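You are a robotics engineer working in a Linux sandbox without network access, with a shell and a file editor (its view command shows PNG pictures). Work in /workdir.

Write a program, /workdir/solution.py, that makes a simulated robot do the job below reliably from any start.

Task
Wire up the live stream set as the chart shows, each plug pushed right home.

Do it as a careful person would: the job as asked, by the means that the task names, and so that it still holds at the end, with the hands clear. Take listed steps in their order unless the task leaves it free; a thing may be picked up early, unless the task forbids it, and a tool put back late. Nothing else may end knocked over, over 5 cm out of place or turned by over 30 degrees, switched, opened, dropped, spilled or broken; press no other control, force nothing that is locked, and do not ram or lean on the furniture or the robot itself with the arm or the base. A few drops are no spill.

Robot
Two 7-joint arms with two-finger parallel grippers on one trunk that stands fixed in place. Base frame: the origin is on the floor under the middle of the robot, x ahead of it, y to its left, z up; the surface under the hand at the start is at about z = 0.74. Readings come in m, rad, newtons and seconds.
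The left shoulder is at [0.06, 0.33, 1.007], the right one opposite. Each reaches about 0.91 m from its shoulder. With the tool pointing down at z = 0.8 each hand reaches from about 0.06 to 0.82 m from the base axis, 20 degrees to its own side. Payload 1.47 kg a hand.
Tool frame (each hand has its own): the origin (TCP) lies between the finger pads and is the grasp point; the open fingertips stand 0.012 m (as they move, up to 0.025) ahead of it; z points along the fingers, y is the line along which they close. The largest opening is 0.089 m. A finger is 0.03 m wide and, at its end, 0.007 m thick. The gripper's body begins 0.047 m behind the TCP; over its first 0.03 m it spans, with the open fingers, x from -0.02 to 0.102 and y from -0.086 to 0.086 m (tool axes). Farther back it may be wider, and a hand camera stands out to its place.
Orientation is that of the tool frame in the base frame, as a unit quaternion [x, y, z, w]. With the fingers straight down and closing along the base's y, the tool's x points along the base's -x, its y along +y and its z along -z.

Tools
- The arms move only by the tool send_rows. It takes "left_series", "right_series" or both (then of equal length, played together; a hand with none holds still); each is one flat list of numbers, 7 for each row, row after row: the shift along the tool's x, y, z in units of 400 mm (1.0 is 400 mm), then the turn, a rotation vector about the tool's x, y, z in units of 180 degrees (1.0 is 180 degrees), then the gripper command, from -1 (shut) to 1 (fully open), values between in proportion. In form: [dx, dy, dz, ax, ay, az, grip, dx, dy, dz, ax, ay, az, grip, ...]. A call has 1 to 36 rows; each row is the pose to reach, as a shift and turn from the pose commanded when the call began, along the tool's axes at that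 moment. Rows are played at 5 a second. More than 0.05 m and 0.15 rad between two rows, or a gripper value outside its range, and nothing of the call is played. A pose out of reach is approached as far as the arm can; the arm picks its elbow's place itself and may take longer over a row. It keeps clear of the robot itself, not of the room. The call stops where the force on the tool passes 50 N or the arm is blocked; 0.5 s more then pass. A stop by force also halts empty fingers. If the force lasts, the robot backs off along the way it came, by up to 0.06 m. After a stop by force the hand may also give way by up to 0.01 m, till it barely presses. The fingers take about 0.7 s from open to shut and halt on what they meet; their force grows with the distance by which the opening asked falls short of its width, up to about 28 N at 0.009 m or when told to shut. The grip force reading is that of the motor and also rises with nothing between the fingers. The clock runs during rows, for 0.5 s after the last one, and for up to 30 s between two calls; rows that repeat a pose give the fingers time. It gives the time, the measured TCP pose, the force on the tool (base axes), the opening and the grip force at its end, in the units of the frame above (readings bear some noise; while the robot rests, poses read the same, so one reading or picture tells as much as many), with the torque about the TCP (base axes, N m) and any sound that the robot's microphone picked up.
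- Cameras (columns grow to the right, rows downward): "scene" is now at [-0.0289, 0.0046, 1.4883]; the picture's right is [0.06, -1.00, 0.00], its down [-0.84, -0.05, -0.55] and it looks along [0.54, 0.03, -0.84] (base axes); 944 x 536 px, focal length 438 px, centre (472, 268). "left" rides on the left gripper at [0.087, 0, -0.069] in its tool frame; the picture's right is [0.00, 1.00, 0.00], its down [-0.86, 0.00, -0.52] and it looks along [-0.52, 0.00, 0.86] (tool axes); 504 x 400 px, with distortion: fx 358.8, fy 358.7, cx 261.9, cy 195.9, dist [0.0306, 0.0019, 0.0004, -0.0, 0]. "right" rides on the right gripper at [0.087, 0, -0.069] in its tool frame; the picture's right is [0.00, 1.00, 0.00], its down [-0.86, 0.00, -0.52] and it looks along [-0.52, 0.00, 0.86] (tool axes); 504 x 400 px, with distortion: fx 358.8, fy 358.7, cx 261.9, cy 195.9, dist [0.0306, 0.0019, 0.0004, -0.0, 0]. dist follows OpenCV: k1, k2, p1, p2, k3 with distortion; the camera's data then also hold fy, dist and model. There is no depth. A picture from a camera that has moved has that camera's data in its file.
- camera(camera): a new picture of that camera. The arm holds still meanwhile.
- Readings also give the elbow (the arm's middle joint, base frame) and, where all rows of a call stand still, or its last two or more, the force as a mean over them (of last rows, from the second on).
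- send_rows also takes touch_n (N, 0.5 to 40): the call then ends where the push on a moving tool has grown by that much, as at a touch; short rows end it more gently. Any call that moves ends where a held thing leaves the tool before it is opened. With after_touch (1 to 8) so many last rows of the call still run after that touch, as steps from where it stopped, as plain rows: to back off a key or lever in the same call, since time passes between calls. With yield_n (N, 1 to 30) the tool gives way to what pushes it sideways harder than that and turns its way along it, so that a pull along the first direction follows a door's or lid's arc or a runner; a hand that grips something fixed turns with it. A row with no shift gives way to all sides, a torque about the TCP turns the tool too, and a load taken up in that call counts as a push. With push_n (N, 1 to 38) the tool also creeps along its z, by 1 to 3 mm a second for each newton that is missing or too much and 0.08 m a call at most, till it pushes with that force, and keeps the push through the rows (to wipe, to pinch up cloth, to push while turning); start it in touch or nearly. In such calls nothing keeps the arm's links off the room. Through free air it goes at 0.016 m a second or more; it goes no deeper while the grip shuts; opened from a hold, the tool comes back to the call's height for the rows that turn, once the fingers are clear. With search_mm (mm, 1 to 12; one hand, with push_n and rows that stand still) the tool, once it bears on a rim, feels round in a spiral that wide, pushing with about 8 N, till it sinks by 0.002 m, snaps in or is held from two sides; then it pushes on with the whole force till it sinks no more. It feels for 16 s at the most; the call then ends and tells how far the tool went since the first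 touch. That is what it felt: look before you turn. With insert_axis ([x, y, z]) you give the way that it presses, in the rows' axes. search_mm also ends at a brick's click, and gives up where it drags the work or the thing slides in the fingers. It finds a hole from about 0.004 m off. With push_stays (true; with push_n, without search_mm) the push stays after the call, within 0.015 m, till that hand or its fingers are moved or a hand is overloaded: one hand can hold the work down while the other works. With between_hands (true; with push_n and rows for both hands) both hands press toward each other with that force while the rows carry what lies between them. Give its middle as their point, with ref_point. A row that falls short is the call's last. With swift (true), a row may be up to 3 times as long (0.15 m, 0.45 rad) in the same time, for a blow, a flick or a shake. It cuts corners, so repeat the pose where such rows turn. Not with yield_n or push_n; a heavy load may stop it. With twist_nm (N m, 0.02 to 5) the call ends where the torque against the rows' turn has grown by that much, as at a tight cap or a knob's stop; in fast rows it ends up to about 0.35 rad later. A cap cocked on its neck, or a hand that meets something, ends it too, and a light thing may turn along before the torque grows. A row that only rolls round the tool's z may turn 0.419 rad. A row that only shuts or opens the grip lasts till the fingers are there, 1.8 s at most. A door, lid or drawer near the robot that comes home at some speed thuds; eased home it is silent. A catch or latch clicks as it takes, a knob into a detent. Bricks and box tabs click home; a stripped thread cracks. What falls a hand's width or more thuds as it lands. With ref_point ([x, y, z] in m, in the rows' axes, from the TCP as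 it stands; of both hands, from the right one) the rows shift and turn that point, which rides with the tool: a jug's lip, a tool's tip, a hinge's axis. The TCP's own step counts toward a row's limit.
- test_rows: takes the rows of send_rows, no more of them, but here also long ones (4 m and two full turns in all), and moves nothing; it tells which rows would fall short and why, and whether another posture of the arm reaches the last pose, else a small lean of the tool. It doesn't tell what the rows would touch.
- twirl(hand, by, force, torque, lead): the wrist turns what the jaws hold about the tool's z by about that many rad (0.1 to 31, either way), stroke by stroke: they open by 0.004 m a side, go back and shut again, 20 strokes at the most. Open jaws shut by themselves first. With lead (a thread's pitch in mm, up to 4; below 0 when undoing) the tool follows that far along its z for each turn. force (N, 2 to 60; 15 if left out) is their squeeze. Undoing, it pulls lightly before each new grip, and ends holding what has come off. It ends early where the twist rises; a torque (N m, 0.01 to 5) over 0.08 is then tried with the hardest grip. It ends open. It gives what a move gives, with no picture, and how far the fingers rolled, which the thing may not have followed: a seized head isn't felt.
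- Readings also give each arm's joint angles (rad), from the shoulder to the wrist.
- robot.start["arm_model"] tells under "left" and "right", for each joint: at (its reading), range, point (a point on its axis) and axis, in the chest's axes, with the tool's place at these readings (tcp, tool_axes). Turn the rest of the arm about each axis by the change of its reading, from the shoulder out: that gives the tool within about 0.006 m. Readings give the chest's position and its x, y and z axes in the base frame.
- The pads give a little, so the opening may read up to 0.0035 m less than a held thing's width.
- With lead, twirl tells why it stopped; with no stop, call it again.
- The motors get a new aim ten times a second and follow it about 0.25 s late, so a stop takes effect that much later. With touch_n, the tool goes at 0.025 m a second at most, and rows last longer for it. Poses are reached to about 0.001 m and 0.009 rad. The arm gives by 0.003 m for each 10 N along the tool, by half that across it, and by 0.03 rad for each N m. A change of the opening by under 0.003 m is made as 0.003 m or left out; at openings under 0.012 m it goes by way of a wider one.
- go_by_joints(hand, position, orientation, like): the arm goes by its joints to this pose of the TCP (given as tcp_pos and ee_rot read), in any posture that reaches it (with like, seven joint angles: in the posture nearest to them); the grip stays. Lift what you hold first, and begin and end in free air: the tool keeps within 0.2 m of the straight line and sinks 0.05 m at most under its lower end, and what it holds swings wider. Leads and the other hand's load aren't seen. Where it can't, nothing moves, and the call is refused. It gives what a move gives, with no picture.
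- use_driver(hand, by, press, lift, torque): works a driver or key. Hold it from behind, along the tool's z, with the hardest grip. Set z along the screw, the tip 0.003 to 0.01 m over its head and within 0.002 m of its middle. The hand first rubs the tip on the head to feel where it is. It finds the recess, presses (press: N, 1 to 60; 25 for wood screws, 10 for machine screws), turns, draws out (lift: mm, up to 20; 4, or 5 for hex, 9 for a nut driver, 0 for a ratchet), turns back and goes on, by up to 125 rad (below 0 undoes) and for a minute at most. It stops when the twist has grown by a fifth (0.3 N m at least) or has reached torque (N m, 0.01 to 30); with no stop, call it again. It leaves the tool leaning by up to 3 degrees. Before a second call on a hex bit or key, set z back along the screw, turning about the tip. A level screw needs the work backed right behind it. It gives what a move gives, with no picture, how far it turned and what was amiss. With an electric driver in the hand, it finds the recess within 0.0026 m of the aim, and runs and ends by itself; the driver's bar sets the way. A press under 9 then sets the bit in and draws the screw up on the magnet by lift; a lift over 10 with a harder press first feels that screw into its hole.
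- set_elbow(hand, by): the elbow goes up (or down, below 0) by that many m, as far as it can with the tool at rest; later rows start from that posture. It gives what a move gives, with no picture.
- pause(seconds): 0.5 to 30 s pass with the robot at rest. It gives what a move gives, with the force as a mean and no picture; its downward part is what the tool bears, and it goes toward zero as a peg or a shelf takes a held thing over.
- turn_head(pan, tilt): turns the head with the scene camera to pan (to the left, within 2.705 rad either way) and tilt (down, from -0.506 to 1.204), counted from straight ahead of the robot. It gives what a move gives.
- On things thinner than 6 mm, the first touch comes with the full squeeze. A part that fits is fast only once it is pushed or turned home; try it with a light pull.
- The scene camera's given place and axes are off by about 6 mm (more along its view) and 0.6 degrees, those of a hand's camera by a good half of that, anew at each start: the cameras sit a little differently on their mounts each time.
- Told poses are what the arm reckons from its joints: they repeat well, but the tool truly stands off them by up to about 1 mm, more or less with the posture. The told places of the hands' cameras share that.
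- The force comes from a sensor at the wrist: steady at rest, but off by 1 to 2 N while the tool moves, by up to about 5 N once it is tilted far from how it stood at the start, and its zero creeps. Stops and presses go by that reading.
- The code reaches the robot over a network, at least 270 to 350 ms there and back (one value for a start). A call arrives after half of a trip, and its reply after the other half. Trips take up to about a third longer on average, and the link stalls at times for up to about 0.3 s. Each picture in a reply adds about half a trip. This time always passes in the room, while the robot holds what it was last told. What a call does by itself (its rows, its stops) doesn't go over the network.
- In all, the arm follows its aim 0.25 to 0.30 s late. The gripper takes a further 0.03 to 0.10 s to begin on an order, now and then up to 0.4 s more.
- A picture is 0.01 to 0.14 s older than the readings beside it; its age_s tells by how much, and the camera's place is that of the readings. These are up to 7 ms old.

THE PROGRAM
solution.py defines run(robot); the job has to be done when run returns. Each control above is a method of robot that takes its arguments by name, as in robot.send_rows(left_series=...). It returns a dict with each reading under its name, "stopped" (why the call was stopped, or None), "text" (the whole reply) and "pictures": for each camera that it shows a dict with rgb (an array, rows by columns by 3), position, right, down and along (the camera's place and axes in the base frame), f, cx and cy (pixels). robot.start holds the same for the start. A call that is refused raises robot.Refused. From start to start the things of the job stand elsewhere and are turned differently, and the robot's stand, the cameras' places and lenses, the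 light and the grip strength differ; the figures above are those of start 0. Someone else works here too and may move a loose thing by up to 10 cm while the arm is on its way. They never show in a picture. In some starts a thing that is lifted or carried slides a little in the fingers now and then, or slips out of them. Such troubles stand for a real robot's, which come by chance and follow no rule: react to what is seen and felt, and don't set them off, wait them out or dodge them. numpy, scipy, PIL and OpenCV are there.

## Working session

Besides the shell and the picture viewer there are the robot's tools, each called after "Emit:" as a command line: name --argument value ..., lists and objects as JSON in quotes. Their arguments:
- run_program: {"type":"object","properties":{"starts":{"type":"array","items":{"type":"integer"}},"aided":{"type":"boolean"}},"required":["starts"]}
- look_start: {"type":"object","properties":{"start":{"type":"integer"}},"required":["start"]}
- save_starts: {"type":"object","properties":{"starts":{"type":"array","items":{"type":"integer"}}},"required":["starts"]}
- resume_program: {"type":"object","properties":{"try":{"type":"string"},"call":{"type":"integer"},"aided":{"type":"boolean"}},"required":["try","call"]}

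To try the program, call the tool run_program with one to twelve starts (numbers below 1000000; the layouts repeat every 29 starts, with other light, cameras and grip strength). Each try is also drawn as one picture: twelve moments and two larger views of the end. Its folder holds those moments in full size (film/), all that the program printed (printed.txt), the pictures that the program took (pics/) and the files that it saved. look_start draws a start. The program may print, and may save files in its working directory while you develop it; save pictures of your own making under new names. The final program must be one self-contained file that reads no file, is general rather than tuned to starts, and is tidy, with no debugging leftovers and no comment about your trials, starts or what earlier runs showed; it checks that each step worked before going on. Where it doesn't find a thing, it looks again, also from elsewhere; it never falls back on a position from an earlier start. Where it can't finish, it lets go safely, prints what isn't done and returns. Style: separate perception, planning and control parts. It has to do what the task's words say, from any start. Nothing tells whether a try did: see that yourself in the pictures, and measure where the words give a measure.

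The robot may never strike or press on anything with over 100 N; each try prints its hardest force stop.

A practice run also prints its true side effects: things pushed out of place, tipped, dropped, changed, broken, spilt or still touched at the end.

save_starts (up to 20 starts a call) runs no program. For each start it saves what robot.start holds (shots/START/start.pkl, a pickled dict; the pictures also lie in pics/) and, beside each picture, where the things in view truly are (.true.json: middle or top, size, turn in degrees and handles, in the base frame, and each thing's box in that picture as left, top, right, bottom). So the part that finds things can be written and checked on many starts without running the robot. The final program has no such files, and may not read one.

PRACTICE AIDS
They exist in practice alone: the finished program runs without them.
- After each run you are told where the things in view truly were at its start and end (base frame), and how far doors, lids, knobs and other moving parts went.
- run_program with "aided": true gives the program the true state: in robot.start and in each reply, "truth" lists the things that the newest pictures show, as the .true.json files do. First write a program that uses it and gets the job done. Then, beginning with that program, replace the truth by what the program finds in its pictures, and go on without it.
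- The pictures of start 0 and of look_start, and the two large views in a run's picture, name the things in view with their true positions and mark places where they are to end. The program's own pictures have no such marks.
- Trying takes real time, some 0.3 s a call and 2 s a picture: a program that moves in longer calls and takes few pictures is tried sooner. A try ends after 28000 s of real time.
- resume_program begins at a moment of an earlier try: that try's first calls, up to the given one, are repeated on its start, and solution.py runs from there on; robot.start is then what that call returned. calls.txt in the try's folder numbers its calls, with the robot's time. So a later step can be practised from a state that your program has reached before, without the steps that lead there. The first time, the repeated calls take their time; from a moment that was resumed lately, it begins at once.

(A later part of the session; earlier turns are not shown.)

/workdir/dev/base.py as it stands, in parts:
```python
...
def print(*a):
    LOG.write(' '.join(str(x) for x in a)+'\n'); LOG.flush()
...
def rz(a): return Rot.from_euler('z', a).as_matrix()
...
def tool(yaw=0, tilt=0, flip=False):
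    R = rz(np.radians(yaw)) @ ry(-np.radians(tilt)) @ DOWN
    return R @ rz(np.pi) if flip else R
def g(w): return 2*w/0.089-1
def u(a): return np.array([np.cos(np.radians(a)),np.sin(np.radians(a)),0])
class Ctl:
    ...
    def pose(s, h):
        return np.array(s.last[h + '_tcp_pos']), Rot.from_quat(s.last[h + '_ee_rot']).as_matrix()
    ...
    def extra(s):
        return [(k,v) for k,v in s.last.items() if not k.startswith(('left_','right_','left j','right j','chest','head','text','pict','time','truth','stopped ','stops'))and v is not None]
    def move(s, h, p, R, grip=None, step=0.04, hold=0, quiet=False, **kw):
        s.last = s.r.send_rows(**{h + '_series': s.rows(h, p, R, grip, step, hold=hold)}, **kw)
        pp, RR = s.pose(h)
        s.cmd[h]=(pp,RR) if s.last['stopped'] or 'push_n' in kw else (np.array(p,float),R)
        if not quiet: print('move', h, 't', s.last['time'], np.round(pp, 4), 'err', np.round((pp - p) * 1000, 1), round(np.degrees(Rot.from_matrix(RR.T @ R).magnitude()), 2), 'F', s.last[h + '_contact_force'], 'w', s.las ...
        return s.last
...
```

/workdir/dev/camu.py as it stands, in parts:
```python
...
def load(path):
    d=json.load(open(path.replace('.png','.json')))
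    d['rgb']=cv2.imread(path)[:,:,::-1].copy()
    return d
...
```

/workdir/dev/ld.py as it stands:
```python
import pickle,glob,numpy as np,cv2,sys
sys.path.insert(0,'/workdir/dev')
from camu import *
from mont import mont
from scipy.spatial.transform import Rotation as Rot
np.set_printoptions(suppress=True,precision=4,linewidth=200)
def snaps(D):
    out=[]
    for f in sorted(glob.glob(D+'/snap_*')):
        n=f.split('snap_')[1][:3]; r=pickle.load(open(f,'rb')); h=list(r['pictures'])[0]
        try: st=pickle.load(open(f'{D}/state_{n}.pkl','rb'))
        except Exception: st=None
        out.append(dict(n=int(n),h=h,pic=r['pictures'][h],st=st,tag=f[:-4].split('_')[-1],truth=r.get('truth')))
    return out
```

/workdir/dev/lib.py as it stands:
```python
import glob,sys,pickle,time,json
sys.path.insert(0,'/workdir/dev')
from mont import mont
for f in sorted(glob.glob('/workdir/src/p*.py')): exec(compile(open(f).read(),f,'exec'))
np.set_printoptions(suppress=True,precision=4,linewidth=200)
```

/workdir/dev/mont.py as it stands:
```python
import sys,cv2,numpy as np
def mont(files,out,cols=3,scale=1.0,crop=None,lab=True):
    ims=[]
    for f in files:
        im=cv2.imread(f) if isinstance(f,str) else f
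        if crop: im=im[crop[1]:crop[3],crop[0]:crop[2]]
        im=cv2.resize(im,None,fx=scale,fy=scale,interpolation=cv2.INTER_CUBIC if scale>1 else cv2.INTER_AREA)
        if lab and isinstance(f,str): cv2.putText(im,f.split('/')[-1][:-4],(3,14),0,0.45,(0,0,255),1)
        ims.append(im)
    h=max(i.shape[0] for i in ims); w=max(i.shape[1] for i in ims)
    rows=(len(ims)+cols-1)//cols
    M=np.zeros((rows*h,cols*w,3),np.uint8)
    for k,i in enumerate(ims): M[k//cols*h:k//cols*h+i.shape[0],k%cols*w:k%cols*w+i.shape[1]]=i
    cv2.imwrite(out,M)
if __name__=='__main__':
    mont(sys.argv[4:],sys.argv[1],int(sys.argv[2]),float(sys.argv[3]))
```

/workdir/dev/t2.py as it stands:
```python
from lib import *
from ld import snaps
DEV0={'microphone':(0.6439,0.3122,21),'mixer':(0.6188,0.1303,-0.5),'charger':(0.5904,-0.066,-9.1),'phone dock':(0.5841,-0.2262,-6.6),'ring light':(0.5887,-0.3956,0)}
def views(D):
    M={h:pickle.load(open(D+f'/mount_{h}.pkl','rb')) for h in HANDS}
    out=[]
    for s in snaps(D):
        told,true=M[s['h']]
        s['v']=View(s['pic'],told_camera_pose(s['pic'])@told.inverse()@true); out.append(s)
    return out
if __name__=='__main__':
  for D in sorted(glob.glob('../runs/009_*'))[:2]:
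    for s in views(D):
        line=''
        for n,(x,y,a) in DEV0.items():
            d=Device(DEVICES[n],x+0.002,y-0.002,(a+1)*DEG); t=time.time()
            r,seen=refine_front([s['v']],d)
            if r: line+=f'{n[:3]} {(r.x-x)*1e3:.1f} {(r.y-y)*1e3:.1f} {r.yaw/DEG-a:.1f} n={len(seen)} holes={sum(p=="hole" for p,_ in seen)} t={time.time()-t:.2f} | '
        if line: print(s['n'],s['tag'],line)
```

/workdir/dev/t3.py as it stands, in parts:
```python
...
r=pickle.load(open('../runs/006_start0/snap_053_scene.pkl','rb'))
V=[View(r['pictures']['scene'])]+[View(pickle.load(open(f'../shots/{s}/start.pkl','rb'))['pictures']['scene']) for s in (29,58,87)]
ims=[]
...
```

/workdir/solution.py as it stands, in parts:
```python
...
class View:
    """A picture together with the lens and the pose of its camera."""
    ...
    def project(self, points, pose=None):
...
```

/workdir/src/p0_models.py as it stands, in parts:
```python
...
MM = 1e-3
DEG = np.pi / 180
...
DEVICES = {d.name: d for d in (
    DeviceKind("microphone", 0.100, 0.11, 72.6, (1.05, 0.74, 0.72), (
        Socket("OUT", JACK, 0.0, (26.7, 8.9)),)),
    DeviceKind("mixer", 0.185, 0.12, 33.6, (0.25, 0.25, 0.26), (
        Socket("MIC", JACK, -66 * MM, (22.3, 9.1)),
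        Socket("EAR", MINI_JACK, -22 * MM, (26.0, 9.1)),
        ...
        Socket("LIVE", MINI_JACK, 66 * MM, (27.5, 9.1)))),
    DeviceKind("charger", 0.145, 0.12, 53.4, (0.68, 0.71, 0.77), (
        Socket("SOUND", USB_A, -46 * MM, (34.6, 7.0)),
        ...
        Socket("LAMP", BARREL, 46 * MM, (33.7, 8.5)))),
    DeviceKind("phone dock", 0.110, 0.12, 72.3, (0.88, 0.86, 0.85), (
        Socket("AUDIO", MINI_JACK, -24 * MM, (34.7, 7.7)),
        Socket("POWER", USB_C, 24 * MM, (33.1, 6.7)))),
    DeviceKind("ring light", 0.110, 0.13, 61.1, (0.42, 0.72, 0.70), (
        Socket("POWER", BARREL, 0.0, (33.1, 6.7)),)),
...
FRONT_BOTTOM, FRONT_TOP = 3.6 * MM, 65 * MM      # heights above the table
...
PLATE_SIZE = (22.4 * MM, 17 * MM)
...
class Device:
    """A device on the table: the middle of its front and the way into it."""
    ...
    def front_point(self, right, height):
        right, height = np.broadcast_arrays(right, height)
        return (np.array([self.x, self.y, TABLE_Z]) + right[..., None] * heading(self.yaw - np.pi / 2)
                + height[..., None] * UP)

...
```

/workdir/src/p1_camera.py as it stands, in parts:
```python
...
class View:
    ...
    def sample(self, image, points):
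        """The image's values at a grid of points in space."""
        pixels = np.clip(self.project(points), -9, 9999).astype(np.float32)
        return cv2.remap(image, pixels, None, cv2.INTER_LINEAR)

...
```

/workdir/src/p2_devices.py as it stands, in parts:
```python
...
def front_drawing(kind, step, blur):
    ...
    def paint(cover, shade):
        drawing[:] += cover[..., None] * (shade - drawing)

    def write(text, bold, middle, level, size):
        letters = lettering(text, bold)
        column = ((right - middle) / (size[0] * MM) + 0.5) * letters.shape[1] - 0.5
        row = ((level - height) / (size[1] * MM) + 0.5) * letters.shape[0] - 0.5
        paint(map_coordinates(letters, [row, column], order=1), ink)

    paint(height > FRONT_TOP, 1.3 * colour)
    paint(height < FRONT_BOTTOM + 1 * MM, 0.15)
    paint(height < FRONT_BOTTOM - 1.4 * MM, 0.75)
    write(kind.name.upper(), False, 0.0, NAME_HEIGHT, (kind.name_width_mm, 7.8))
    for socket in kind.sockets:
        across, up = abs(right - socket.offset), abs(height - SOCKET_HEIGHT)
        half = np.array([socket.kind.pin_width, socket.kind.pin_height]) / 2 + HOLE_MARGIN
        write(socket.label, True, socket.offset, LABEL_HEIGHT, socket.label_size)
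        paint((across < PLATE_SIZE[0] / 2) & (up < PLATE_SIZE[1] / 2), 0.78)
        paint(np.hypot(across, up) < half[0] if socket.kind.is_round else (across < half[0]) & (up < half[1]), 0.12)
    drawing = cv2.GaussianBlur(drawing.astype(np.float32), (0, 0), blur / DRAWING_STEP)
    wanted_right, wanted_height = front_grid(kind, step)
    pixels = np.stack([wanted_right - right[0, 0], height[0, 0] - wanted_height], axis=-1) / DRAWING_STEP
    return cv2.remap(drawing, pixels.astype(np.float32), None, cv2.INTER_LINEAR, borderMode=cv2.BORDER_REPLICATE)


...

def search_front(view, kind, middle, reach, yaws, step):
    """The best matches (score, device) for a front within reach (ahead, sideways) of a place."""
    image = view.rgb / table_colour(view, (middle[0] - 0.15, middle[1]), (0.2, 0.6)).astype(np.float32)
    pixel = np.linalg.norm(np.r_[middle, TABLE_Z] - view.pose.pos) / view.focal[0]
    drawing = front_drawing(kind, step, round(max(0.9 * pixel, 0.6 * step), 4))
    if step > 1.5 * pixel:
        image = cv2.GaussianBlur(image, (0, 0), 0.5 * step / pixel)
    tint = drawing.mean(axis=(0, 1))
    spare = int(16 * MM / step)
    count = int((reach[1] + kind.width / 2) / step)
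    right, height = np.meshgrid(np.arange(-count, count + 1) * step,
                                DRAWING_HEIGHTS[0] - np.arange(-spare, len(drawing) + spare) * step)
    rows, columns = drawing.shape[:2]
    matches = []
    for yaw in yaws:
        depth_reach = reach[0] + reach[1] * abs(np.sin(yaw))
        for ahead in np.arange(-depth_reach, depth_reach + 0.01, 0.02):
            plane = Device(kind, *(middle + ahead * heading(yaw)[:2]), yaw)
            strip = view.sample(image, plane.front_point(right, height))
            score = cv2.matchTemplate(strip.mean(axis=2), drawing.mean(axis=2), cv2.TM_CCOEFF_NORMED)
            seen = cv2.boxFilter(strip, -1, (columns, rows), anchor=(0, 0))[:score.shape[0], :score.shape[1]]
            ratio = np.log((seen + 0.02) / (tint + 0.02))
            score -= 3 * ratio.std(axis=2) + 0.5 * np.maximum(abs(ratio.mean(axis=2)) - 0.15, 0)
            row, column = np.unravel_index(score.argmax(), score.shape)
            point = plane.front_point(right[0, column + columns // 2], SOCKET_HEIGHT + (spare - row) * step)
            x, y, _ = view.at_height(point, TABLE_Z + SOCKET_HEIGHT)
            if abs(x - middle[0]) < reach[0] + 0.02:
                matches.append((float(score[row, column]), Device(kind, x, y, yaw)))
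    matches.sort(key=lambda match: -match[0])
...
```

View /workdir/v/a.png

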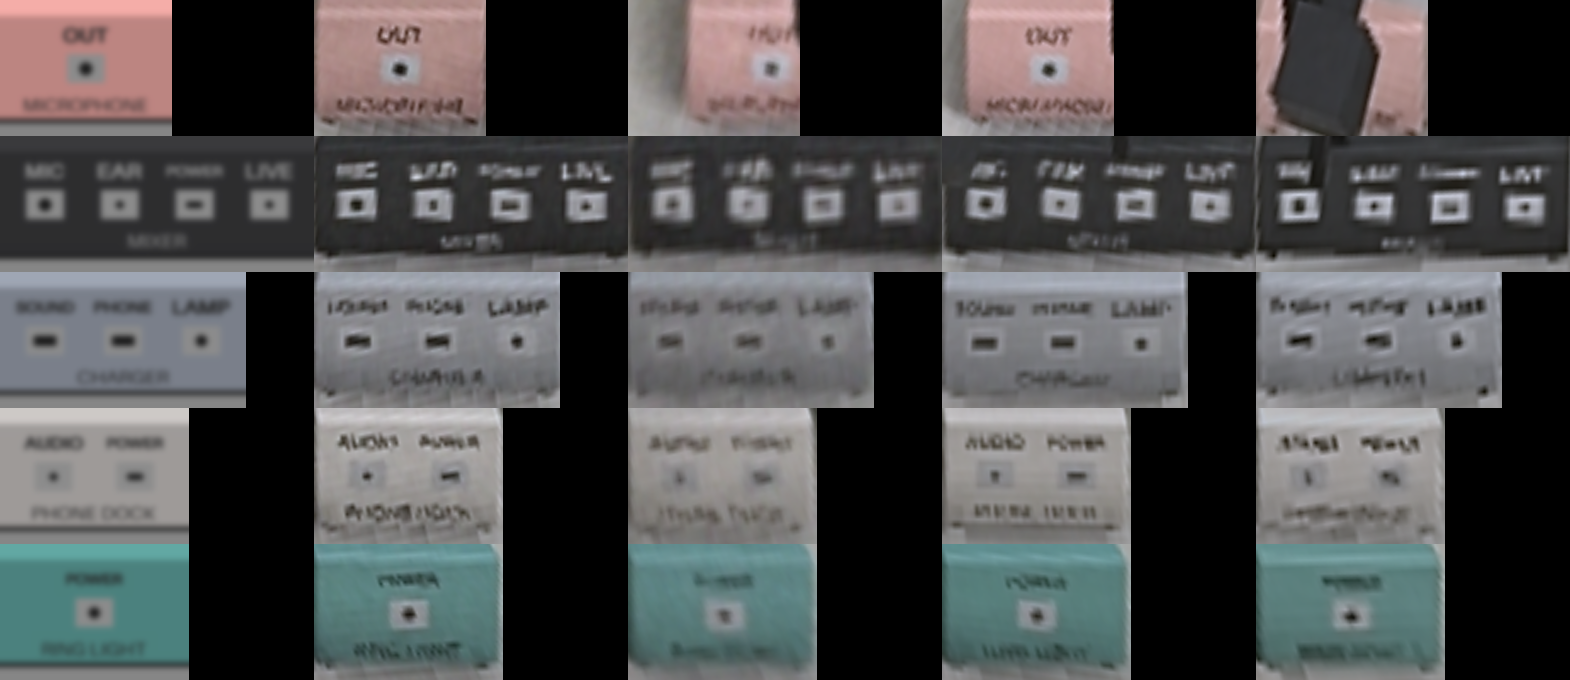

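View /workdir/v/b.png

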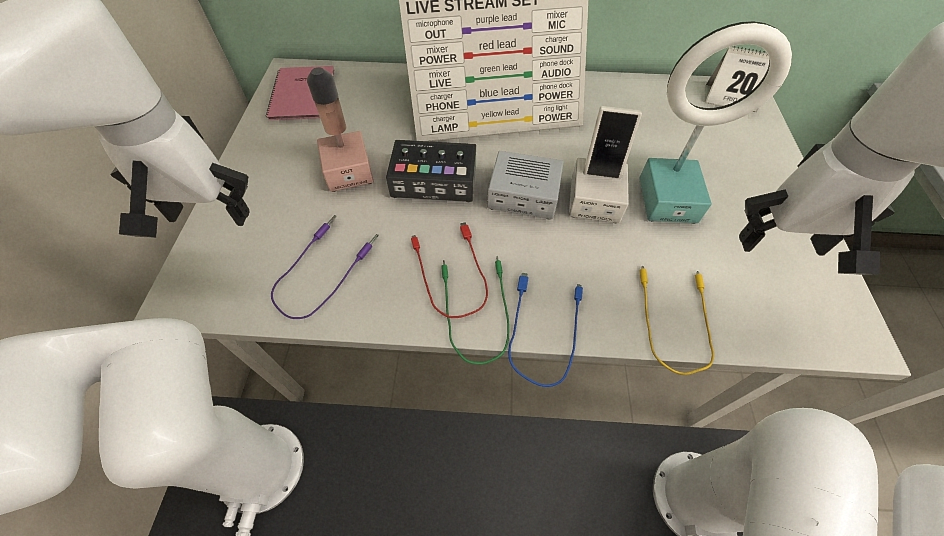

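```bash
cd /workdir && cat > dev/e11.py <<'EOF'
def job(c,name,h,cen,yaw,total,pin,sock,syaw):
    gp=np.array(cen)+u(yaw)*(total/2-pin-0.019); gp[2]=0.7665
    c.move(h,gp+[0,0,0.04],tool(yaw),grip=g(0.04),quiet=True)
    c.move(h,gp,tool(yaw),step=0.015,hold=1,quiet=True)
    c.move(h,gp,tool(yaw),grip=-1,hold=3,quiet=True); dz=c.pose(h)[0][2]-cen[2]
    c.move(h,gp+[0,0,0.04],tool(yaw),step=0.015,quiet=True)
    home=np.array(sock)-u(syaw)*0.019+[0,0,dz]; R=tool(syaw); L=rz(np.radians(syaw))
    tgt=home-u(syaw)*(pin+0.005)
    c.move(h,tgt-u(syaw)*0.02,R,step=0.015,hold=1,quiet=True)
    for oy,oz in [(0,0),(1.2,0),(-1.2,0),(2,0),(-2,0),(3,0),(-3,0),(0,1.2),(0,-1.2),(0,2),(0,-2),(0,3),(0,-3),(0,5)]:
        o=L@[0,oy*1e-3,oz*1e-3]
        c.move(h,tgt+o,R,step=0.005,hold=1,quiet=True); e=(L.T@(c.pose(h)[0]-home)*1000)[1:].round(1)
        c.move(h,tgt+o+u(syaw)*0.008,R,step=0.002,hold=2,quiet=True)
        print(name,oy,oz,e,'->',(L.T@(c.pose(h)[0]-home+u(syaw)*pin)*1000).round(1),(L.T@c.last[h+'_contact_force']).round(1),c.extra())
        c.move(h,tgt+o,R,step=0.005,quiet=True)
    c.move(h,tgt-u(syaw)*0.03,R,quiet=True)
    c.move(h,gp+[0,0,0.04],tool(yaw),quiet=True); c.move(h,gp,tool(yaw),step=0.015,quiet=True)
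    c.move(h,*c.cmd[h],grip=g(0.03),hold=2,quiet=True)
    c.move(h,c.cmd[h][0]+[0,0,0.1],R,quiet=True)
def run(robot):
    c = Ctl(robot)
    c.move('left',[0.4,0.3,0.95],tool(),quiet=True); c.move('right',[0.4,-0.3,0.95],tool(),quiet=True)
    job(c,'jack','left',[0.523,0.345,0.7475],-24,0.076,0.030,[0.6439,0.3122,0.7742],21)
    job(c,'usbc','left',[0.497,0.149,0.745],20,0.044,0.0065,[0.6186,0.1083,0.7742],-0.5)
    c.move('left',[0.4,0.35,0.95],tool(),quiet=True)
    job(c,'barrel','right',[0.44,-0.417,0.7465],-3,0.050,0.0095,[0.5887,-0.3956,0.7739],0)
    job(c,'usba','right',[0.414,-0.072,0.745],-9,0.051,0.012,[0.5904,-0.066,0.7739],-9.1)
    job(c,'mini','right',[0.451,-0.024,0.746],9,0.052,0.014,[0.5868,-0.2025,0.7739],-6.6)
EOF
cat dev/base.py dev/e11.py > solution.py
```

```text
(no output)
```

Emit:
run_program --starts '[58]'

```text
start 58: the program ran to its end; ended at 440 s after 263 calls; force stops 0; side effects: none; picture: runs/014_start58/film.png
truly, at the start (base frame, m): purple lead middle [0.385, 0.347, 0.743]; purple plug middle [0.523, 0.345, 0.747], turned -114.0 degrees; purple plug middle [0.479, 0.246, 0.747], turned -114.0 degrees; red lead middle [0.406, 0.059, 0.743]; red plug middle [0.497, 0.149, 0.745], turned -70.0 degrees; red plug middle [0.533, 0.047, 0.745], turned -70.0 degrees; green lead middle [0.324, 0.01, 0.743]; green plug middle [0.433, 0.083, 0.746], turned -80.0 degrees; green plug middle [0.451, -0.024, 0.746], turned -81.0 degrees; blue lead middle [0.291, -0.108, 0.741]; blue plug middle [0.414, -0.072, 0.745], turned -99.0 degrees; blue plug middle [0.398, -0.178, 0.745], turned -99.0 degrees; yellow lead middle [0.326, -0.357, 0.743]; yellow plug middle [0.446, -0.309, 0.746], turned -93.0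 degrees; yellow plug middle [0.44, -0.417, 0.746], turned -93.0 degrees; mixer middle [0.679, 0.13, 0.779], turned -91.0 degrees
truly, at the end (base frame, m): purple lead middle [0.39, 0.318, 0.743]; purple plug middle [0.523, 0.346, 0.747], turned -110.0 degrees; purple plug middle [0.498, 0.217, 0.748], turned -106.0 degrees; red lead middle [0.404, 0.064, 0.743]; red plug middle [0.497, 0.149, 0.745], turned -71.0 degrees; red plug middle [0.533, 0.048, 0.745], turned -74.0 degrees; green lead middle [0.337, -0.023, 0.745]; green plug middle [0.434, 0.083, 0.746], turned -45.0 degrees; green plug middle [0.451, -0.024, 0.746], turned -71.0 degrees; blue lead middle [0.297, -0.099, 0.741]; blue plug middle [0.417, -0.071, 0.745], turned -101.0 degrees; blue plug middle [0.402, -0.184, 0.745], turned -115.0 degrees; yellow lead middle [0.334, -0.361, 0.743]; yellow plug middle [0.46, -0.293, 0.747], turned -77.0 degrees; yellow plug middle [0.441, -0.417, 0.746], turned -91.0 degrees; charger middle [0.651, -0.075, 0.773], turned -99.0 degrees
```

```bash
cd /workdir && for d in $(ls -d runs/* | tail -1); do echo $d; cat $d/log.txt; done
```

```text
runs/014_start58
jack 0 0 [0.3 0.2] -> [ 3.  -0.1  0.1] [ 0.5 -0.6 -0.4] []
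jack 1.2 0 [ 1.1 -0.3] -> [ 3.1  1.2 -0.3] [ 0.3 -0.1 -0.6] []
jack -1.2 0 [-1.2 -0.4] -> [ 2.8 -1.2 -0.3] [-1.5  1.5 -0.3] []
jack 2 0 [ 1.9 -0.1] -> [2.9 1.9 0. ] [ 0.3 -0.4 -0.1] []
jack -2 0 [-2.5 -0.4] -> [ 2.1 -1.5 -0.4] [-2.3  0.7  0.2] []
jack 3 0 [ 2.8 -0.1] -> [2.7 2.1 0.1] [-0.4 -2.  -0.1] []
jack -3 0 [-3.2 -0.7] -> [ 1.2 -3.1 -0.4] [-3.3  0.7  1.2] []
jack 0 1.2 [-0.1  0.7] -> [ 2.6 -0.2  0.7] [-0.1 -0.4  0.1] []
jack 0 -1.2 [ 0.2 -0.9] -> [ 2.9 -0.1 -1.3] [-0.7  0.2  0. ] []
jack 0 2 [-0.3  2. ] -> [ 2.5 -0.   1.5] [-1.9  0.3 -1.4] []
jack 0 -2 [-0.5 -2.3] -> [ 2.6 -0.2 -1.8] [-1.6  0.7  0.2] []
jack 0 3 [0.  2.6] -> [ 2.1 -0.1  2.4] [-2.7 -0.4 -0.5] []
jack 0 -3 [-0.1 -2.9] -> [ 1.7 -0.4 -2.8] [-2.8  0.4  1. ] []
jack 0 5 [0.2 4.8] -> [ 1.4 -0.5  4.4] [-3.5  0.1  1. ] []
usbc 0 0 [-0.4  0. ] -> [ 1.3 -0.5 -0.1] [-5.   0.9  1.9] []
usbc 1.2 0 [ 0.7 -0.3] -> [ 1.6  0.3 -0.3] [-4.5 -0.2  1.8] []
usbc -1.2 0 [-1.1  0. ] -> [ 0.8 -1.3 -0.6] [-4.6  0.4  0.4] []
usbc 2 0 [1.9 0.4] -> [ 1.6  1.4 -0.1] [-4.   0.7  1.3] []
usbc -2 0 [-1.7 -0.2] -> [ 0.7 -1.9 -0.6] [-4.1  0.3  0.2] []
usbc 3 0 [ 2.4 -0.5] -> [ 0.9  2.4 -0.6] [-3.6 -0.5  0.3] []
usbc -3 0 [-3.4 -0.2] -> [ 0.8 -3.  -0.6] [-5.7  0.9  1.4] []
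usbc 0 1.2 [-0.3  0.9] -> [ 1.1 -0.2 -0.2] [-3.6 -0.2 -0.5] []
usbc 0 -1.2 [-0.4 -1.2] -> [ 0.8 -0.6 -0.3] [-6.7  1.2  4.2] []
usbc 0 2 [0.3 1.7] -> [ 1.4 -0.   0.3] [-3.1  0.9 -1.7] []
usbc 0 -2 [-0.1 -2.4] -> [ 1.2 -0.2 -2.7] [-4.4  0.5  1.2] []
usbc 0 3 [-0.2  2.6] -> [ 1.3 -0.1  2.4] [-4.3  0.8  1.3] []
usbc 0 -3 [ 0.2 -2.9] -> [ 1.4 -0.1 -3.5] [-3.6  0.5  0.2] []
usbc 0 5 [0.1 5.1] -> [ 1.3 -0.   4.5] [-3.9  0.1  0.7] []
barrel 0 0 [-0.3 -0.1] -> [2.1 0.6 0. ] [-3.3  0.3  1.5] []
barrel 1.2 0 [ 1.  -0.3] -> [1.7 0.8 0.1] [-2.5 -1.4  1.4] []
barrel -1.2 0 [-1.  -0.1] -> [ 2.  -0.1  0.1] [-2.5  1.8  1. ] []
barrel 2 0 [ 2.1 -0.2] -> [ 2.3  1.1 -0.1] [-2.4 -2.   0.8] []
barrel -2 0 [-2.  -0.1] -> [ 1.5 -1.9 -0.5] [-2.8  0.5  0.2] []
barrel 3 0 [ 2.9 -0.5] -> [ 2.   2.4 -0.9] [-1.6 -1.6 -0.8] []
barrel -3 0 [-2.9  0. ] -> [ 1.4 -2.1 -0.5] [-2.4  0.8  0. ] []
barrel 0 1.2 [0.2 1. ] -> [1.9 0.5 0.1] [-1.8  0.9 -2.5] []
barrel 0 -1.2 [ 0.  -1.2] -> [ 1.8  0.3 -0.4] [-3.   0.3  3. ] []
barrel 0 2 [-0.1  1.8] -> [2.  0.2 0.7] [-1.3  0.  -2. ] []
barrel 0 -2 [-0.1 -2.1] -> [ 1.7  0.1 -2.4] [-2.6  0.2  0.7] []
barrel 0 3 [-0.1  3.5] -> [2.4 0.3 2.7] [-1.   0.1 -1.2] []
barrel 0 -3 [ 0.4 -3.2] -> [ 1.6  0.6 -3.2] [-2.9  0.2  0.5] []
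barrel 0 5 [-0.6  5. ] -> [1.6 0.  5. ] [-2.8  0.5  0.7] []
usba 0 0 [-0.1 -0. ] -> [ 1.9  0.4 -0.4] [-2.6  0.3 -0.2] []
usba 1.2 0 [0.7 0.7] -> [ 2.1  0.9 -0.2] [-2.4 -0.2 -1.8] []
usba -1.2 0 [-1.   0.6] -> [ 1.  -0.9 -0.2] [-3.6 -0.1  0.2] []
usba 2 0 [1.4 0.5] -> [ 1.4  1.8 -0.4] [-2.5  0.1 -0.2] []
usba -2 0 [-1.9 -0.2] -> [ 0.9 -1.4 -0.2] [-3.8 -0.4  0.2] []
usba 3 0 [ 2.7 -0. ] -> [ 1.1  3.6 -0. ] [-3.3 -0.4  0.6] []
usba -3 0 [-3.1 -0.2] -> [ 0.9 -2.7 -0.3] [-3.4  0.7  0.4] []
usba 0 1.2 [-0.2  1.9] -> [ 2.4 -0.   0.4] [-1.6  0.6 -2. ] []
usba 0 -1.2 [ 0.2 -1.1] -> [ 1.8  0.1 -0.1] [-1.2  1.3  1.5] []
usba 0 2 [0.  2.1] -> [2.7 0.3 0.9] [-1.2  0.8 -2.7] []
usba 0 -2 [-0.4 -1.8] -> [ 1.6  0.3 -2.2] [-2.9 -0.3  0.7] []
usba 0 3 [0.1 3.7] -> [ 1.7 -0.2  3.7] [-2.6 -0.1  0.5] []
usba 0 -3 [ 0.1 -2.7] -> [ 1.7  0.2 -2.8] [-2.6 -0.   0.5] []
usba 0 5 [-0.2  5.2] -> [1.6 0.2 4.5] [-3.1  0.   0.3] []
mini 0 0 [ 0.1 -0.4] -> [3.5 0.5 0.5] [ 0.1  0.6 -0.4] []
mini 1.2 0 [1.6 0.2] -> [ 3.3  1.3 -0.2] [-0.6 -0.2 -0.4] []
mini -1.2 0 [-0.4 -0.2] -> [3.3 0.1 0.2] [-0.5  1.7  0. ] []
mini 2 0 [ 2.1 -0.1] -> [2.7 1.7 0.3] [-1.4 -1.1 -0.8] []
mini -2 0 [-1. -0.] -> [ 2.4 -0.9  0.1] [-1.3  1.7 -0.4] []
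mini 3 0 [ 3.9 -0.4] -> [ 1.8  3.5 -0.3] [-3.2 -0.5 -0.1] []
mini -3 0 [-2.8 -0. ] -> [ 2.1 -2.4 -0. ] [-3.4 -0.2  0.8] []
mini 0 1.2 [0.8 1. ] -> [3.  0.3 1. ] [-1.5  0.3 -0.9] []
mini 0 -1.2 [ 0.8 -0.8] -> [ 3.4  0.4 -0.9] [-1.3  0.1  0.1] []
mini 0 2 [0.3 2.1] -> [2.7 0.9 1.6] [-2.5  0.7 -1.7] []
mini 0 -2 [ 0.6 -1.4] -> [ 2.1  0.1 -1.6] [-2.7 -0.4  1.2] []
mini 0 3 [0.5 2.7] -> [2.  0.8 2.8] [-2.1  1.  -0.5] []
mini 0 -3 [ 0.7 -2.9] -> [ 2.   0.9 -3.2] [-3.9  0.   0.8] []
mini 0 5 [0.7 5.3] -> [1.9 1.  4.9] [-3.1  0.   0.5] []
```

```bash
cd /workdir/dev && cat > t4.py <<'EOF'
from lib import *
from ld import snaps
from t2 import views,DEV0
ims=[]
for D in sorted(glob.glob('../runs/009_*')):
  S=views(D)
  for n,name in ((9,'microphone'),(23,'ring light'),(30,'charger'),(37,'phone dock'),(16,'mixer')):
    s=[s for s in S if s['n']==n][0]; x,y,a=DEV0[name]; d=Device(DEVICES[name],x,y,a*DEG); v=s['v']
    r,h=np.meshgrid(np.arange(-75,75,0.5)*MM,np.arange(74,-10,-0.5)*MM)
    im=v.sample(v.rgb,d.front_point(r,h)); im=im/np.percentile(im,97)*255
    ims.append(np.clip(im[:,:,::-1],0,255).astype(np.uint8))
mont(ims,'../v/a.png',5,1.1)
EOF
python t4.py
```

```text
(no output)
```

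View /workdir/v/a.png

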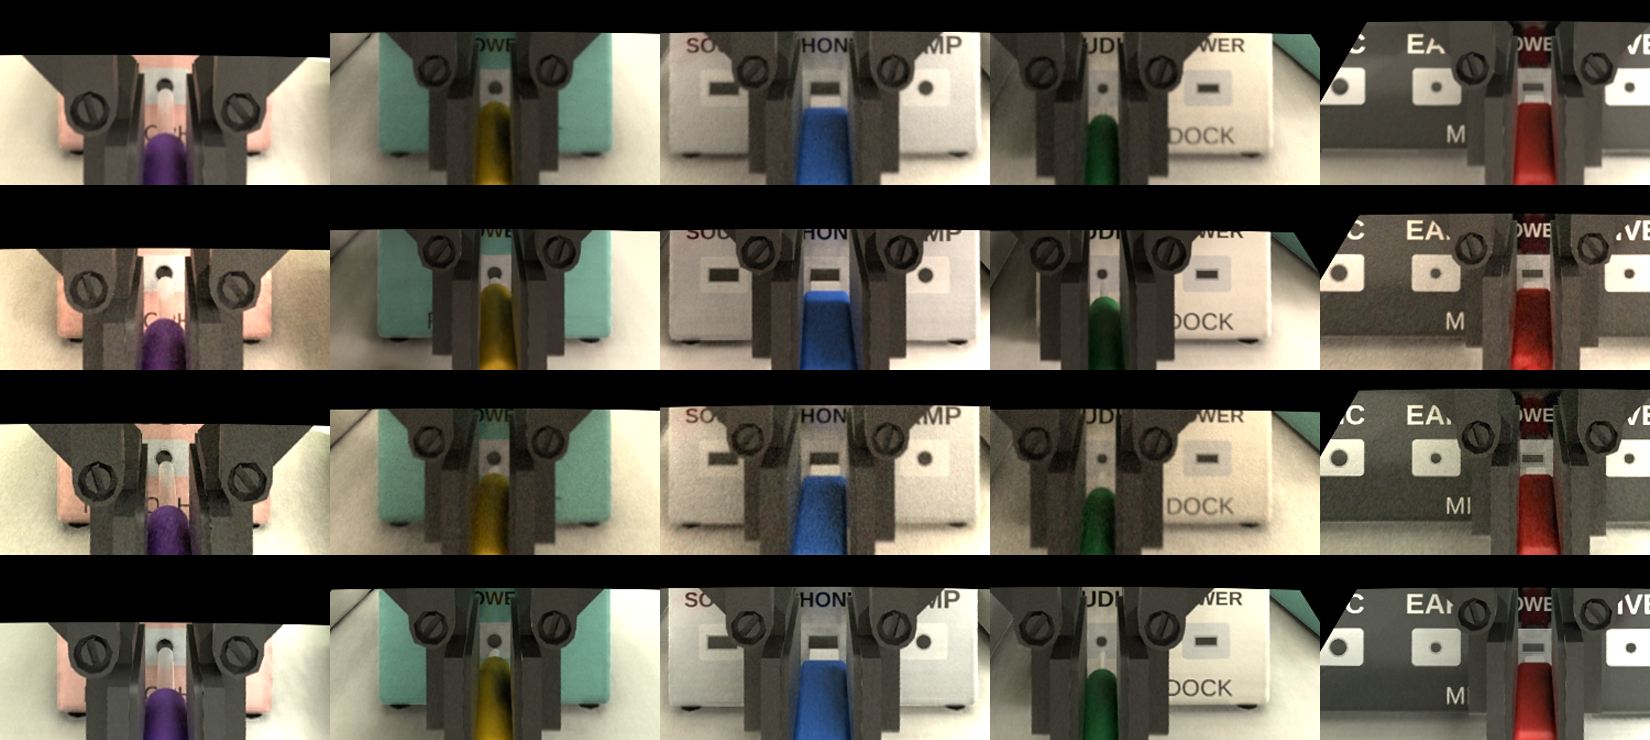

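```bash
cd /workdir && python - <<'EOF'
import re
p='src/p0_models.py'; s=open(p).read()
s=s.replace('(1.05, 0.74, 0.72)','(0.98, 0.77, 0.76)').replace('(0.68, 0.71, 0.77)','(0.71, 0.72, 0.75)').replace('(0.88, 0.86, 0.85)','(0.86, 0.84, 0.83)').replace('(0.42, 0.72, 0.70)','(0.48, 0.71, 0.70)')
open(p,'w').write(s)
p='src/p2_devices.py'; s=open(p).read()
s=s.replace('''    paint(height > FRONT_TOP, 1.3 * colour)
    paint(height < FRONT_BOTTOM + 1 * MM, 0.15)
    paint(height < FRONT_BOTTOM - 1.4 * MM, 0.75)
''','''    paint(height > FRONT_TOP, 1.2 * colour)
    paint(height < FRONT_BOTTOM, 0.7)
''').replace("(up < PLATE_SIZE[1] / 2), 0.78)","(up < PLATE_SIZE[1] / 2), 0.78 if min(colour) > 0.8 else 0.88)")
s=s.replace('''            score = cv2.matchTemplate(strip.mean(axis=2), drawing.mean(axis=2), cv2.TM_CCOEFF_NORMED)
''','''            score = likeness(detail(strip.mean(axis=2), 8 * MM / step), pattern)
''').replace('''    tint = drawing.mean(axis=(0, 1))
''','''    tint, pattern = drawing.mean(axis=(0, 1)), detail(drawing.mean(axis=2), 8 * MM / step)
''').replace('''def search_front(''','''def detail(image, scale):
    """An image less its slow shading."""
    return image - cv2.GaussianBlur(image, (0, 0), scale)


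def likeness(image, pattern):
    """Correlation with a pattern at each place, marked down where the image is much fainter than the pattern."""
    rows, columns = pattern.shape
    pattern = pattern - pattern.mean()
    product = cv2.matchTemplate(image, pattern, cv2.TM_CCORR) / pattern.size
    power = cv2.boxFilter(image * image, -1, (columns, rows), anchor=(0, 0))[:len(product), :product.shape[1]]
    return product / (pattern.std() * np.sqrt(power + 0.1 * pattern.var()))


def search_front(''')
open(p,'w').write(s)
EOF
cd dev && cat > t1.py <<'EOF'
from lib import *
ims=[]; out={}
for s in range(0,29):
    v=View(pickle.load(open(f'../shots/{s}/start.pkl','rb'))['pictures']['scene']); t=time.time()
    im=v.picture['rgb'][:,:,::-1].copy(); line=''
    for n,k in DEVICES.items():
        r=search_front(v,k,np.array([0.62,0.0]),(0.2,0.6),np.arange(-30,31,10)*DEG,2.5*MM)
        line+=f'{r[0][0]:.2f}/{r[1][0]:.2f} {r[0][1].x:.2f} {r[0][1].y:5.2f} {r[0][1].yaw/DEG:3.0f} | '
        d=r[0][1]; q=v.project(d.front_point(np.array([-1,1,1,-1])*k.width/2,np.array([0,0,.066,.066]))).astype(np.int32)
        out[s,n]=(r[0][0],d.x,d.y,d.yaw)
        cv2.polylines(im,[q],True,(0,0,255),1); cv2.putText(im,n[:3],tuple(q[0]+[0,12]),0,0.4,(255,0,0))
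    print(f'{s:2d}',line); ims.append(im[100:280,230:760])
mont(ims,'../v/a.png',3); pickle.dump(out,open('devs.pkl','wb'))
EOF
python t1.py; cd ..; cat > dev/e12.py <<'EOF'
def test(c,h,poses):
    p0,R0=c.cmd[h]; rows=[]
    for p,R in poses: rows+=list(R0.T@(np.array(p)-p0)/0.4)+list(Rot.from_matrix(R0.T@R).as_rotvec()/np.pi)+[1]
    return c.r.test_rows(**{h+'_series':[float(x) for x in rows]})
def run(robot):
    c = Ctl(robot)
    c.move('left',[0.4,0.35,0.95],tool(),quiet=True); c.move('right',[0.35,-0.45,1.0],tool(),quiet=True)
    for P in ([([0.6,0.3,0.8],tool())],[([0.6,0.45,0.8],tool(-40))],[([0.6,0.3,0.8],tool()),([0.8,0,0.8],tool())],[([0.5,0.3,0.8],tool(90)),([0.5,0.3,0.8],tool(175))]):
        r=test(c,'left',P); print({k:v for k,v in r.items()})
    for x in (0.45,0.55,0.65,0.72):
        for y in (0.48,0.35,0.2,0.05,-0.1,-0.2):
            r=test(c,'left',[([x,y,0.8],tool(30))]+[([x,y,0.8],tool(a)) for a in range(20,-91,-10)])
            print(x,y,r['text'][:150])
EOF
cat dev/base.py dev/e12.py > solution.py
```

```text
 0 0.25/0.17 0.66  0.33  20 | 0.77/0.25 0.63  0.14   0 | 0.76/0.33 0.61 -0.06 -10 | 0.56/0.49 0.60 -0.23 -10 | 0.64/0.26 0.60 -0.39   0 | 
 1 0.12/0.04 0.68 -0.02 -10 | 0.59/0.32 0.72  0.18  10 | 0.53/0.24 0.68 -0.02 -10 | 0.41/0.35 0.68 -0.00 -10 | 0.08/0.05 0.69 -0.33   0 | 
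 2 0.31/0.13 0.71  0.32  10 | 0.62/0.25 0.73  0.14 -10 | 0.76/0.30 0.70 -0.06   0 | 0.53/0.50 0.66 -0.22   0 | 0.27/0.16 0.70 -0.40  10 | 
 3 0.53/0.19 0.62  0.32 -10 | 0.42/0.36 0.59  0.13   0 | 0.70/0.35 0.63 -0.06   0 | 0.47/0.47 0.63 -0.09   0 | 0.56/0.19 0.58 -0.39 -10 | 
 4 0.43/0.24 0.64  0.27  30 | 0.67/0.28 0.64  0.10 -10 | 0.73/0.38 0.63 -0.11   0 | 0.64/0.52 0.60 -0.28   0 | 0.56/0.20 0.62 -0.45   0 | 
 5 0.15/0.04 0.72 -0.01 -20 | 0.57/0.30 0.71  0.19  10 | 0.62/0.27 0.72 -0.01 -20 | 0.49/0.36 0.72  0.01 -20 | 0.61/0.17 0.69 -0.34   0 | 
 6 0.21/0.18 0.67  0.42   0 | 0.41/0.34 0.66  0.21 -10 | 0.75/0.30 0.66  0.04   0 | 0.50/0.36 0.66  0.06   0 | 0.56/0.24 0.65 -0.28   0 | 
 7 0.11/0.05 0.71  0.04   0 | 0.35/0.28 0.69  0.29   0 | 0.75/0.28 0.71  0.04   0 | 0.50/0.30 0.71  0.02   0 | 0.10/-0.05 0.70 -0.00   0 | 
 8 0.34/0.13 0.69  0.33   0 | 0.72/0.30 0.67  0.14   0 | 0.77/0.27 0.72 -0.06   0 | 0.48/0.31 0.71 -0.08   0 | 0.09/0.05 0.65 -0.36   0 | 
 9 0.16/0.13 0.60 -0.01   0 | 0.43/0.30 0.62  0.15 -10 | 0.49/0.42 0.61 -0.01 -10 | 0.43/0.35 0.61  0.02 -10 | 0.68/0.22 0.60 -0.35   0 | 
10 0.24/0.17 0.68  0.33  10 | 0.48/0.26 0.66  0.10 -10 | 0.63/0.35 0.70 -0.07  10 | 0.51/0.48 0.68 -0.24   0 | 0.54/0.20 0.65 -0.41  10 | 
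11 0.39/0.12 0.61  0.48  10 | 0.82/0.30 0.61  0.29  10 | 0.61/0.32 0.60  0.09   0 | 0.48/0.43 0.60  0.12   0 | 0.61/0.18 0.58 -0.24 -10 | 
12 0.44/0.19 0.69  0.47   0 | 0.80/0.33 0.71  0.29  10 | 0.53/0.29 0.71  0.09 -10 | 0.42/0.38 0.71  0.07 -20 | 0.46/0.26 0.69 -0.24   0 | 
13 0.13/0.11 0.67 -0.01 -10 | 0.63/0.30 0.71  0.20   0 | 0.61/0.34 0.67 -0.01 -10 | 0.49/0.28 0.67  0.01 -10 | 0.16/0.06 0.68 -0.35  10 | 
14 0.11/0.06 0.73 -0.06   0 | 0.59/0.26 0.71  0.14   0 | 0.66/0.34 0.73 -0.06   0 | 0.45/0.45 0.73 -0.08   0 | 0.29/0.18 0.71 -0.40   0 | 
15 0.46/0.10 0.68  0.31 -10 | 0.71/0.41 0.70  0.13 -10 | 0.69/0.24 0.69 -0.06   0 | 0.44/0.36 0.69 -0.09   0 | 0.31/0.09 0.69 -0.39   0 | 
16 0.53/0.17 0.68  0.47   0 | 0.57/0.29 0.69  0.29  10 | 0.80/0.33 0.69  0.09   0 | 0.55/0.40 0.69  0.06   0 | 0.15/0.06 0.69  0.04   0 | 
17 0.36/0.19 0.66  0.30  10 | 0.81/0.28 0.61  0.12   0 | 0.80/0.39 0.62 -0.09   0 | 0.69/0.36 0.60 -0.25   0 | 0.62/0.27 0.60 -0.41   0 | 
18 0.28/0.17 0.65  0.35  20 | 0.71/0.30 0.64  0.19   0 | 0.52/0.29 0.63 -0.01  10 | 0.53/0.44 0.63 -0.18  10 | 0.65/0.18 0.64 -0.35   0 | 
19 0.13/0.05 0.70 -0.05   0 | 0.63/0.28 0.69  0.11 -10 | 0.77/0.31 0.70 -0.05   0 | 0.51/0.29 0.70 -0.07   0 | 0.49/0.16 0.70 -0.38   0 | 
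20 0.52/0.14 0.64  0.28  10 | 0.66/0.27 0.64  0.12   0 | 0.73/0.25 0.65 -0.08   0 | 0.50/0.30 0.65 -0.10   0 | 0.37/0.15 0.64 -0.41   0 | 
21 0.54/0.18 0.67  0.40  10 | 0.78/0.26 0.64  0.24   0 | 0.65/0.26 0.68  0.04   0 | 0.51/0.31 0.68  0.06   0 | 0.51/0.23 0.63 -0.29   0 | 
22 0.15/0.07 0.67 -0.07 -10 | 0.64/0.26 0.71  0.12   0 | 0.60/0.34 0.68 -0.07 -10 | 0.43/0.34 0.68 -0.04 -10 | 0.08/0.05 0.68 -0.07 -10 | 
23 0.49/0.12 0.65  0.46  10 | 0.70/0.25 0.65  0.28   0 | 0.54/0.22 0.67  0.07  10 | 0.41/0.31 0.67  0.10  10 | 0.66/0.18 0.64 -0.24   0 | 
24 0.44/0.24 0.67  0.40   0 | 0.79/0.28 0.65  0.22   0 | 0.72/0.41 0.69  0.02   0 | 0.68/0.50 0.65 -0.15  10 | 0.66/0.22 0.64 -0.31   0 | 
25 0.13/0.11 0.84  0.01   0 | 0.52/0.51 0.63  0.15 -10 | 0.47/0.28 0.61 -0.02 -10 | 0.43/0.40 0.84  0.05   0 | 0.53/0.25 0.62 -0.34   0 | 
26 0.14/0.09 0.69 -0.00   0 | 0.58/0.38 0.71  0.20  10 | 0.74/0.28 0.69 -0.00   0 | 0.47/0.30 0.69 -0.02   0 | 0.63/0.22 0.68 -0.33   0 | 
27 0.55/0.19 0.68  0.42  10 | 0.42/0.36 0.65  0.24   0 | 0.63/0.24 0.66  0.04   0 | 0.41/0.38 0.66  0.06   0 | 0.66/0.16 0.65 -0.30   0 | 
28 0.13/0.06 0.70 -0.07   0 | 0.57/0.32 0.67  0.14 -10 | 0.47/0.21 0.70 -0.07   0 | 0.43/0.35 0.70 -0.05   0 | 0.32/0.08 0.68 -0.40  10 | 
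```

Emit:
run_program --starts '[0]'

```text
start 0: the program ran to its end; ended at 13 s after 30 calls; force stops 0; side effects: none; picture: runs/015_start0/film.png
truly, at the start (base frame, m): purple lead middle [0.385, 0.347, 0.743]; purple plug middle [0.523, 0.345, 0.747], turned -114.0 degrees; purple plug middle [0.479, 0.246, 0.747], turned -114.0 degrees; red lead middle [0.406, 0.059, 0.743]; red plug middle [0.497, 0.149, 0.745], turned -70.0 degrees; red plug middle [0.533, 0.047, 0.745], turned -70.0 degrees; green lead middle [0.324, 0.01, 0.743]; green plug middle [0.433, 0.083, 0.746], turned -80.0 degrees; green plug middle [0.451, -0.024, 0.746], turned -81.0 degrees; blue lead middle [0.291, -0.108, 0.741]; blue plug middle [0.414, -0.072, 0.745], turned -99.0 degrees; blue plug middle [0.398, -0.178, 0.745], turned -99.0 degrees; yellow lead middle [0.326, -0.357, 0.743]; yellow plug middle [0.446, -0.309, 0.746], turned -93.0 degrees; yellow plug middle [0.44, -0.417, 0.746], turned -93.0 degrees; phone dock middle [0.645, -0.233, 0.844], turned -97.0 degrees
truly, at the end (base frame, m): purple lead middle [0.385, 0.347, 0.743]; purple plug middle [0.523, 0.345, 0.747], turned -114.0 degrees; purple plug middle [0.479, 0.246, 0.747], turned -114.0 degrees; red lead middle [0.406, 0.059, 0.743]; red plug middle [0.497, 0.149, 0.745], turned -70.0 degrees; red plug middle [0.533, 0.047, 0.745], turned -70.0 degrees; green lead middle [0.324, 0.01, 0.743]; green plug middle [0.433, 0.083, 0.746], turned -80.0 degrees; green plug middle [0.451, -0.024, 0.746], turned -81.0 degrees; blue lead middle [0.291, -0.108, 0.741]; blue plug middle [0.414, -0.072, 0.745], turned -99.0 degrees; blue plug middle [0.398, -0.178, 0.745],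 turned -99.0 degrees; yellow lead middle [0.326, -0.357, 0.743]; yellow plug middle [0.446, -0.309, 0.746], turned -93.0 degrees; yellow plug middle [0.44, -0.417, 0.746], turned -93.0 degrees; microphone middle [0.696, 0.333, 0.863], turned -69.0 degrees
```

```bash
cd /workdir && for d in $(ls -d runs/* | tail -1); do echo $d; cut -c1-900 $d/log.txt; done
```

```text
runs/015_start0
{'stopped': None, 'text': 'every row is in reach', 'every row is in reach': '', 'pictures': {}}
{'stopped': None, 'text': 'left hand would fall short: row 1 (row 1: joint 7 at its end (1 is at the shoulder); short by 0.058 m and 0.157 rad; another posture of the arm reaches the last pose)', 'left hand would fall short': 'row 1 (row 1: joint 7 at its end (1 is at the shoulder); short by 0.058 m and 0.157 rad; another posture of the arm reaches the last pose)', 'pictures': {}}
{'stopped': None, 'text': 'left hand would fall short: row 2 (row 2: joint 1 at its end (1 is at the shoulder); short by 0.123 m and 0.0 rad; no clear posture reaches the last pose from here)', 'left hand would fall short': 'row 2 (row 2: joint 1 at its end (1 is at the shoulder); short by 0.123 m and 0.0 rad; no clear posture reaches the last pose from here)', 'pictures': {}}
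{'stopped': None, 'text': 'every row is in reach', 'every row is in reach': '', 'pictures': {}}
0.45 0.48 left hand would fall short: row 7, 8, 9, 10, 11, 12, 13 (row 7: joint 7 at its end (1 is at the shoulder); short by 0.0 m and 0.07 rad; another postur
0.45 0.35 left hand would fall short: row 9, 10, 11, 12, 13 (row 9: joint 7 at its end (1 is at the shoulder); short by 0.0 m and 0.07 rad; another posture of t
0.45 0.2 left hand would fall short: row 11, 12, 13 (row 11: joint 7 at its end (1 is at the shoulder); short by 0.002 m and 0.052 rad; another posture of the 
0.45 0.05 left hand would fall short: row 13 (row 13: joint 7 at its end (1 is at the shoulder); short by 0.002 m and 0.192 rad; another posture of the arm reac
0.45 -0.1 left hand would fall short: row 13 (row 13: joint 7 at its end (1 is at the shoulder); short by 0.0 m and 0.122 rad; another posture of the arm reache
0.45 -0.2 left hand would fall short: row 13 (row 13: joint 7 at its end (1 is at the shoulder); short by 0.001 m and 0.175 rad; another posture of the arm reac
0.55 0.48 left hand would fall short: row 7, 8, 9, 10, 11, 12, 13 (row 7: joint 7 at its end (1 is at the shoulder); short by 0.001 m and 0.087 rad; another pos
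0.55 0.35 left hand would fall short: row 9, 10, 11, 12, 13 (row 9: joint 7 at its end (1 is at the shoulder); short by 0.001 m and 0.157 rad; another posture o
0.55 0.2 left hand would fall short: row 10, 11, 12, 13 (row 10: joint 7 at its end (1 is at the shoulder); short by 0.001 m and 0.052 rad; another posture of 
0.55 0.05 left hand would fall short: row 11, 12, 13 (row 11: joint 7 at its end (1 is at the shoulder); short by 0.001 m and 0.052 rad; another posture of the 
0.55 -0.1 left hand would fall short: row 12, 13 (row 12: joint 7 at its end (1 is at the shoulder); short by 0.0 m and 0.209 rad; another posture of the arm re
0.55 -0.2 left hand would fall short: row 11, 12, 13 (row 11: joint 7 at its end (1 is at the shoulder); short by 0.002 m and 0.209 rad; another posture of the 
0.65 0.48 left hand would fall short: row 7, 8, 9, 10, 11, 12, 13 (row 7: joint 7 at its end (1 is at the shoulder); short by 0.0 m and 0.209 rad; another postu
0.65 0.35 left hand would fall short: row 8, 9, 10, 11, 12, 13 (row 8: joint 7 at its end (1 is at the shoulder); short by 0.0 m and 0.14 rad; another posture o
0.65 0.2 left hand would fall short: row 9, 10, 11, 12, 13 (row 9: joint 7 at its end (1 is at the shoulder); short by 0.0 m and 0.087 rad; another posture of 
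0.65 0.05 left hand would fall short: row 10, 11, 12, 13 (row 10: joint 7 at its end (1 is at the shoulder); short by 0.0 m and 0.14 rad; another posture of the
0.65 -0.1 left hand would fall short: row 1, 2, 3, 4, 5, 6, 7, 8, 9, 10, 11, 12, 13 (row 1: the arm is stretched; short by 0.007 m and 0.0 rad; no clear posture
0.65 -0.2 left hand would fall short: row 1, 2, 3, 4, 5, 6, 7, 8, 9, 10, 11, 12, 13 (row 1: the arm is stretched; short by 0.081 m and 0.07 rad; no clear postur
0.72 0.48 left hand would fall short: row 6, 7, 8, 9, 10, 11, 12, 13 (row 6: joint 7 at its end (1 is at the shoulder); short by 0.0 m and 0.175 rad; another po
0.72 0.35 left hand would fall short: row 7, 8, 9, 10, 11, 12, 13 (row 7: joint 7 at its end (1 is at the shoulder); short by 0.001 m and 0.105 rad; another pos
0.72 0.2 left hand would fall short: row 8, 9, 10, 11, 12, 13 (row 8: joint 7 at its end (1 is at the shoulder); short by 0.0 m and 0.087 rad; another posture 
0.72 0.05 left hand would fall short: row 8, 9, 10, 11, 12, 13 (row 8: joint 7 at its end (1 is at the shoulder); short by 0.001 m and 0.07 rad; another posture
0.72 -0.1 left hand would fall short: row 1, 2, 3, 4, 5, 6, 7, 8, 9, 10, 11, 12, 13 (row 1: the arm is stretched; short by 0.072 m and 0.052 rad; no clear postu
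0.72 -0.2 left hand would fall short: row 1, 2, 3, 4, 5, 6, 7, 8, 9, 10, 11, 12, 13 (row 1: the arm is stretched; short by 0.14 m and 0.105 rad; no clear postur
```

```bash
cd /workdir/dev && cat > t5.py <<'EOF'
from lib import *
ims=[]
for s in (3,5,8,10,13,16,18,21,24,25,28,7):
    v=View(pickle.load(open(f'../shots/{s}/start.pkl','rb'))['pictures']['scene'])
    y,x=np.meshgrid(np.arange(0.58,-0.55,-0.0015),np.arange(0.76,0.2,-0.0015))
    im=v.sample(v.rgb,np.stack([x,y,np.full_like(x,0.745)],-1)); im=np.clip(im[:,:,::-1]*230/np.percentile(im,95),0,255).astype(np.uint8).copy()
    cv2.putText(im,str(s),(5,20),0,0.7,(0,0,255),2); ims.append(im)
mont(ims[:8],'../v/a.png',2); 
EOF
python t5.py
```

```text
(no output)
```

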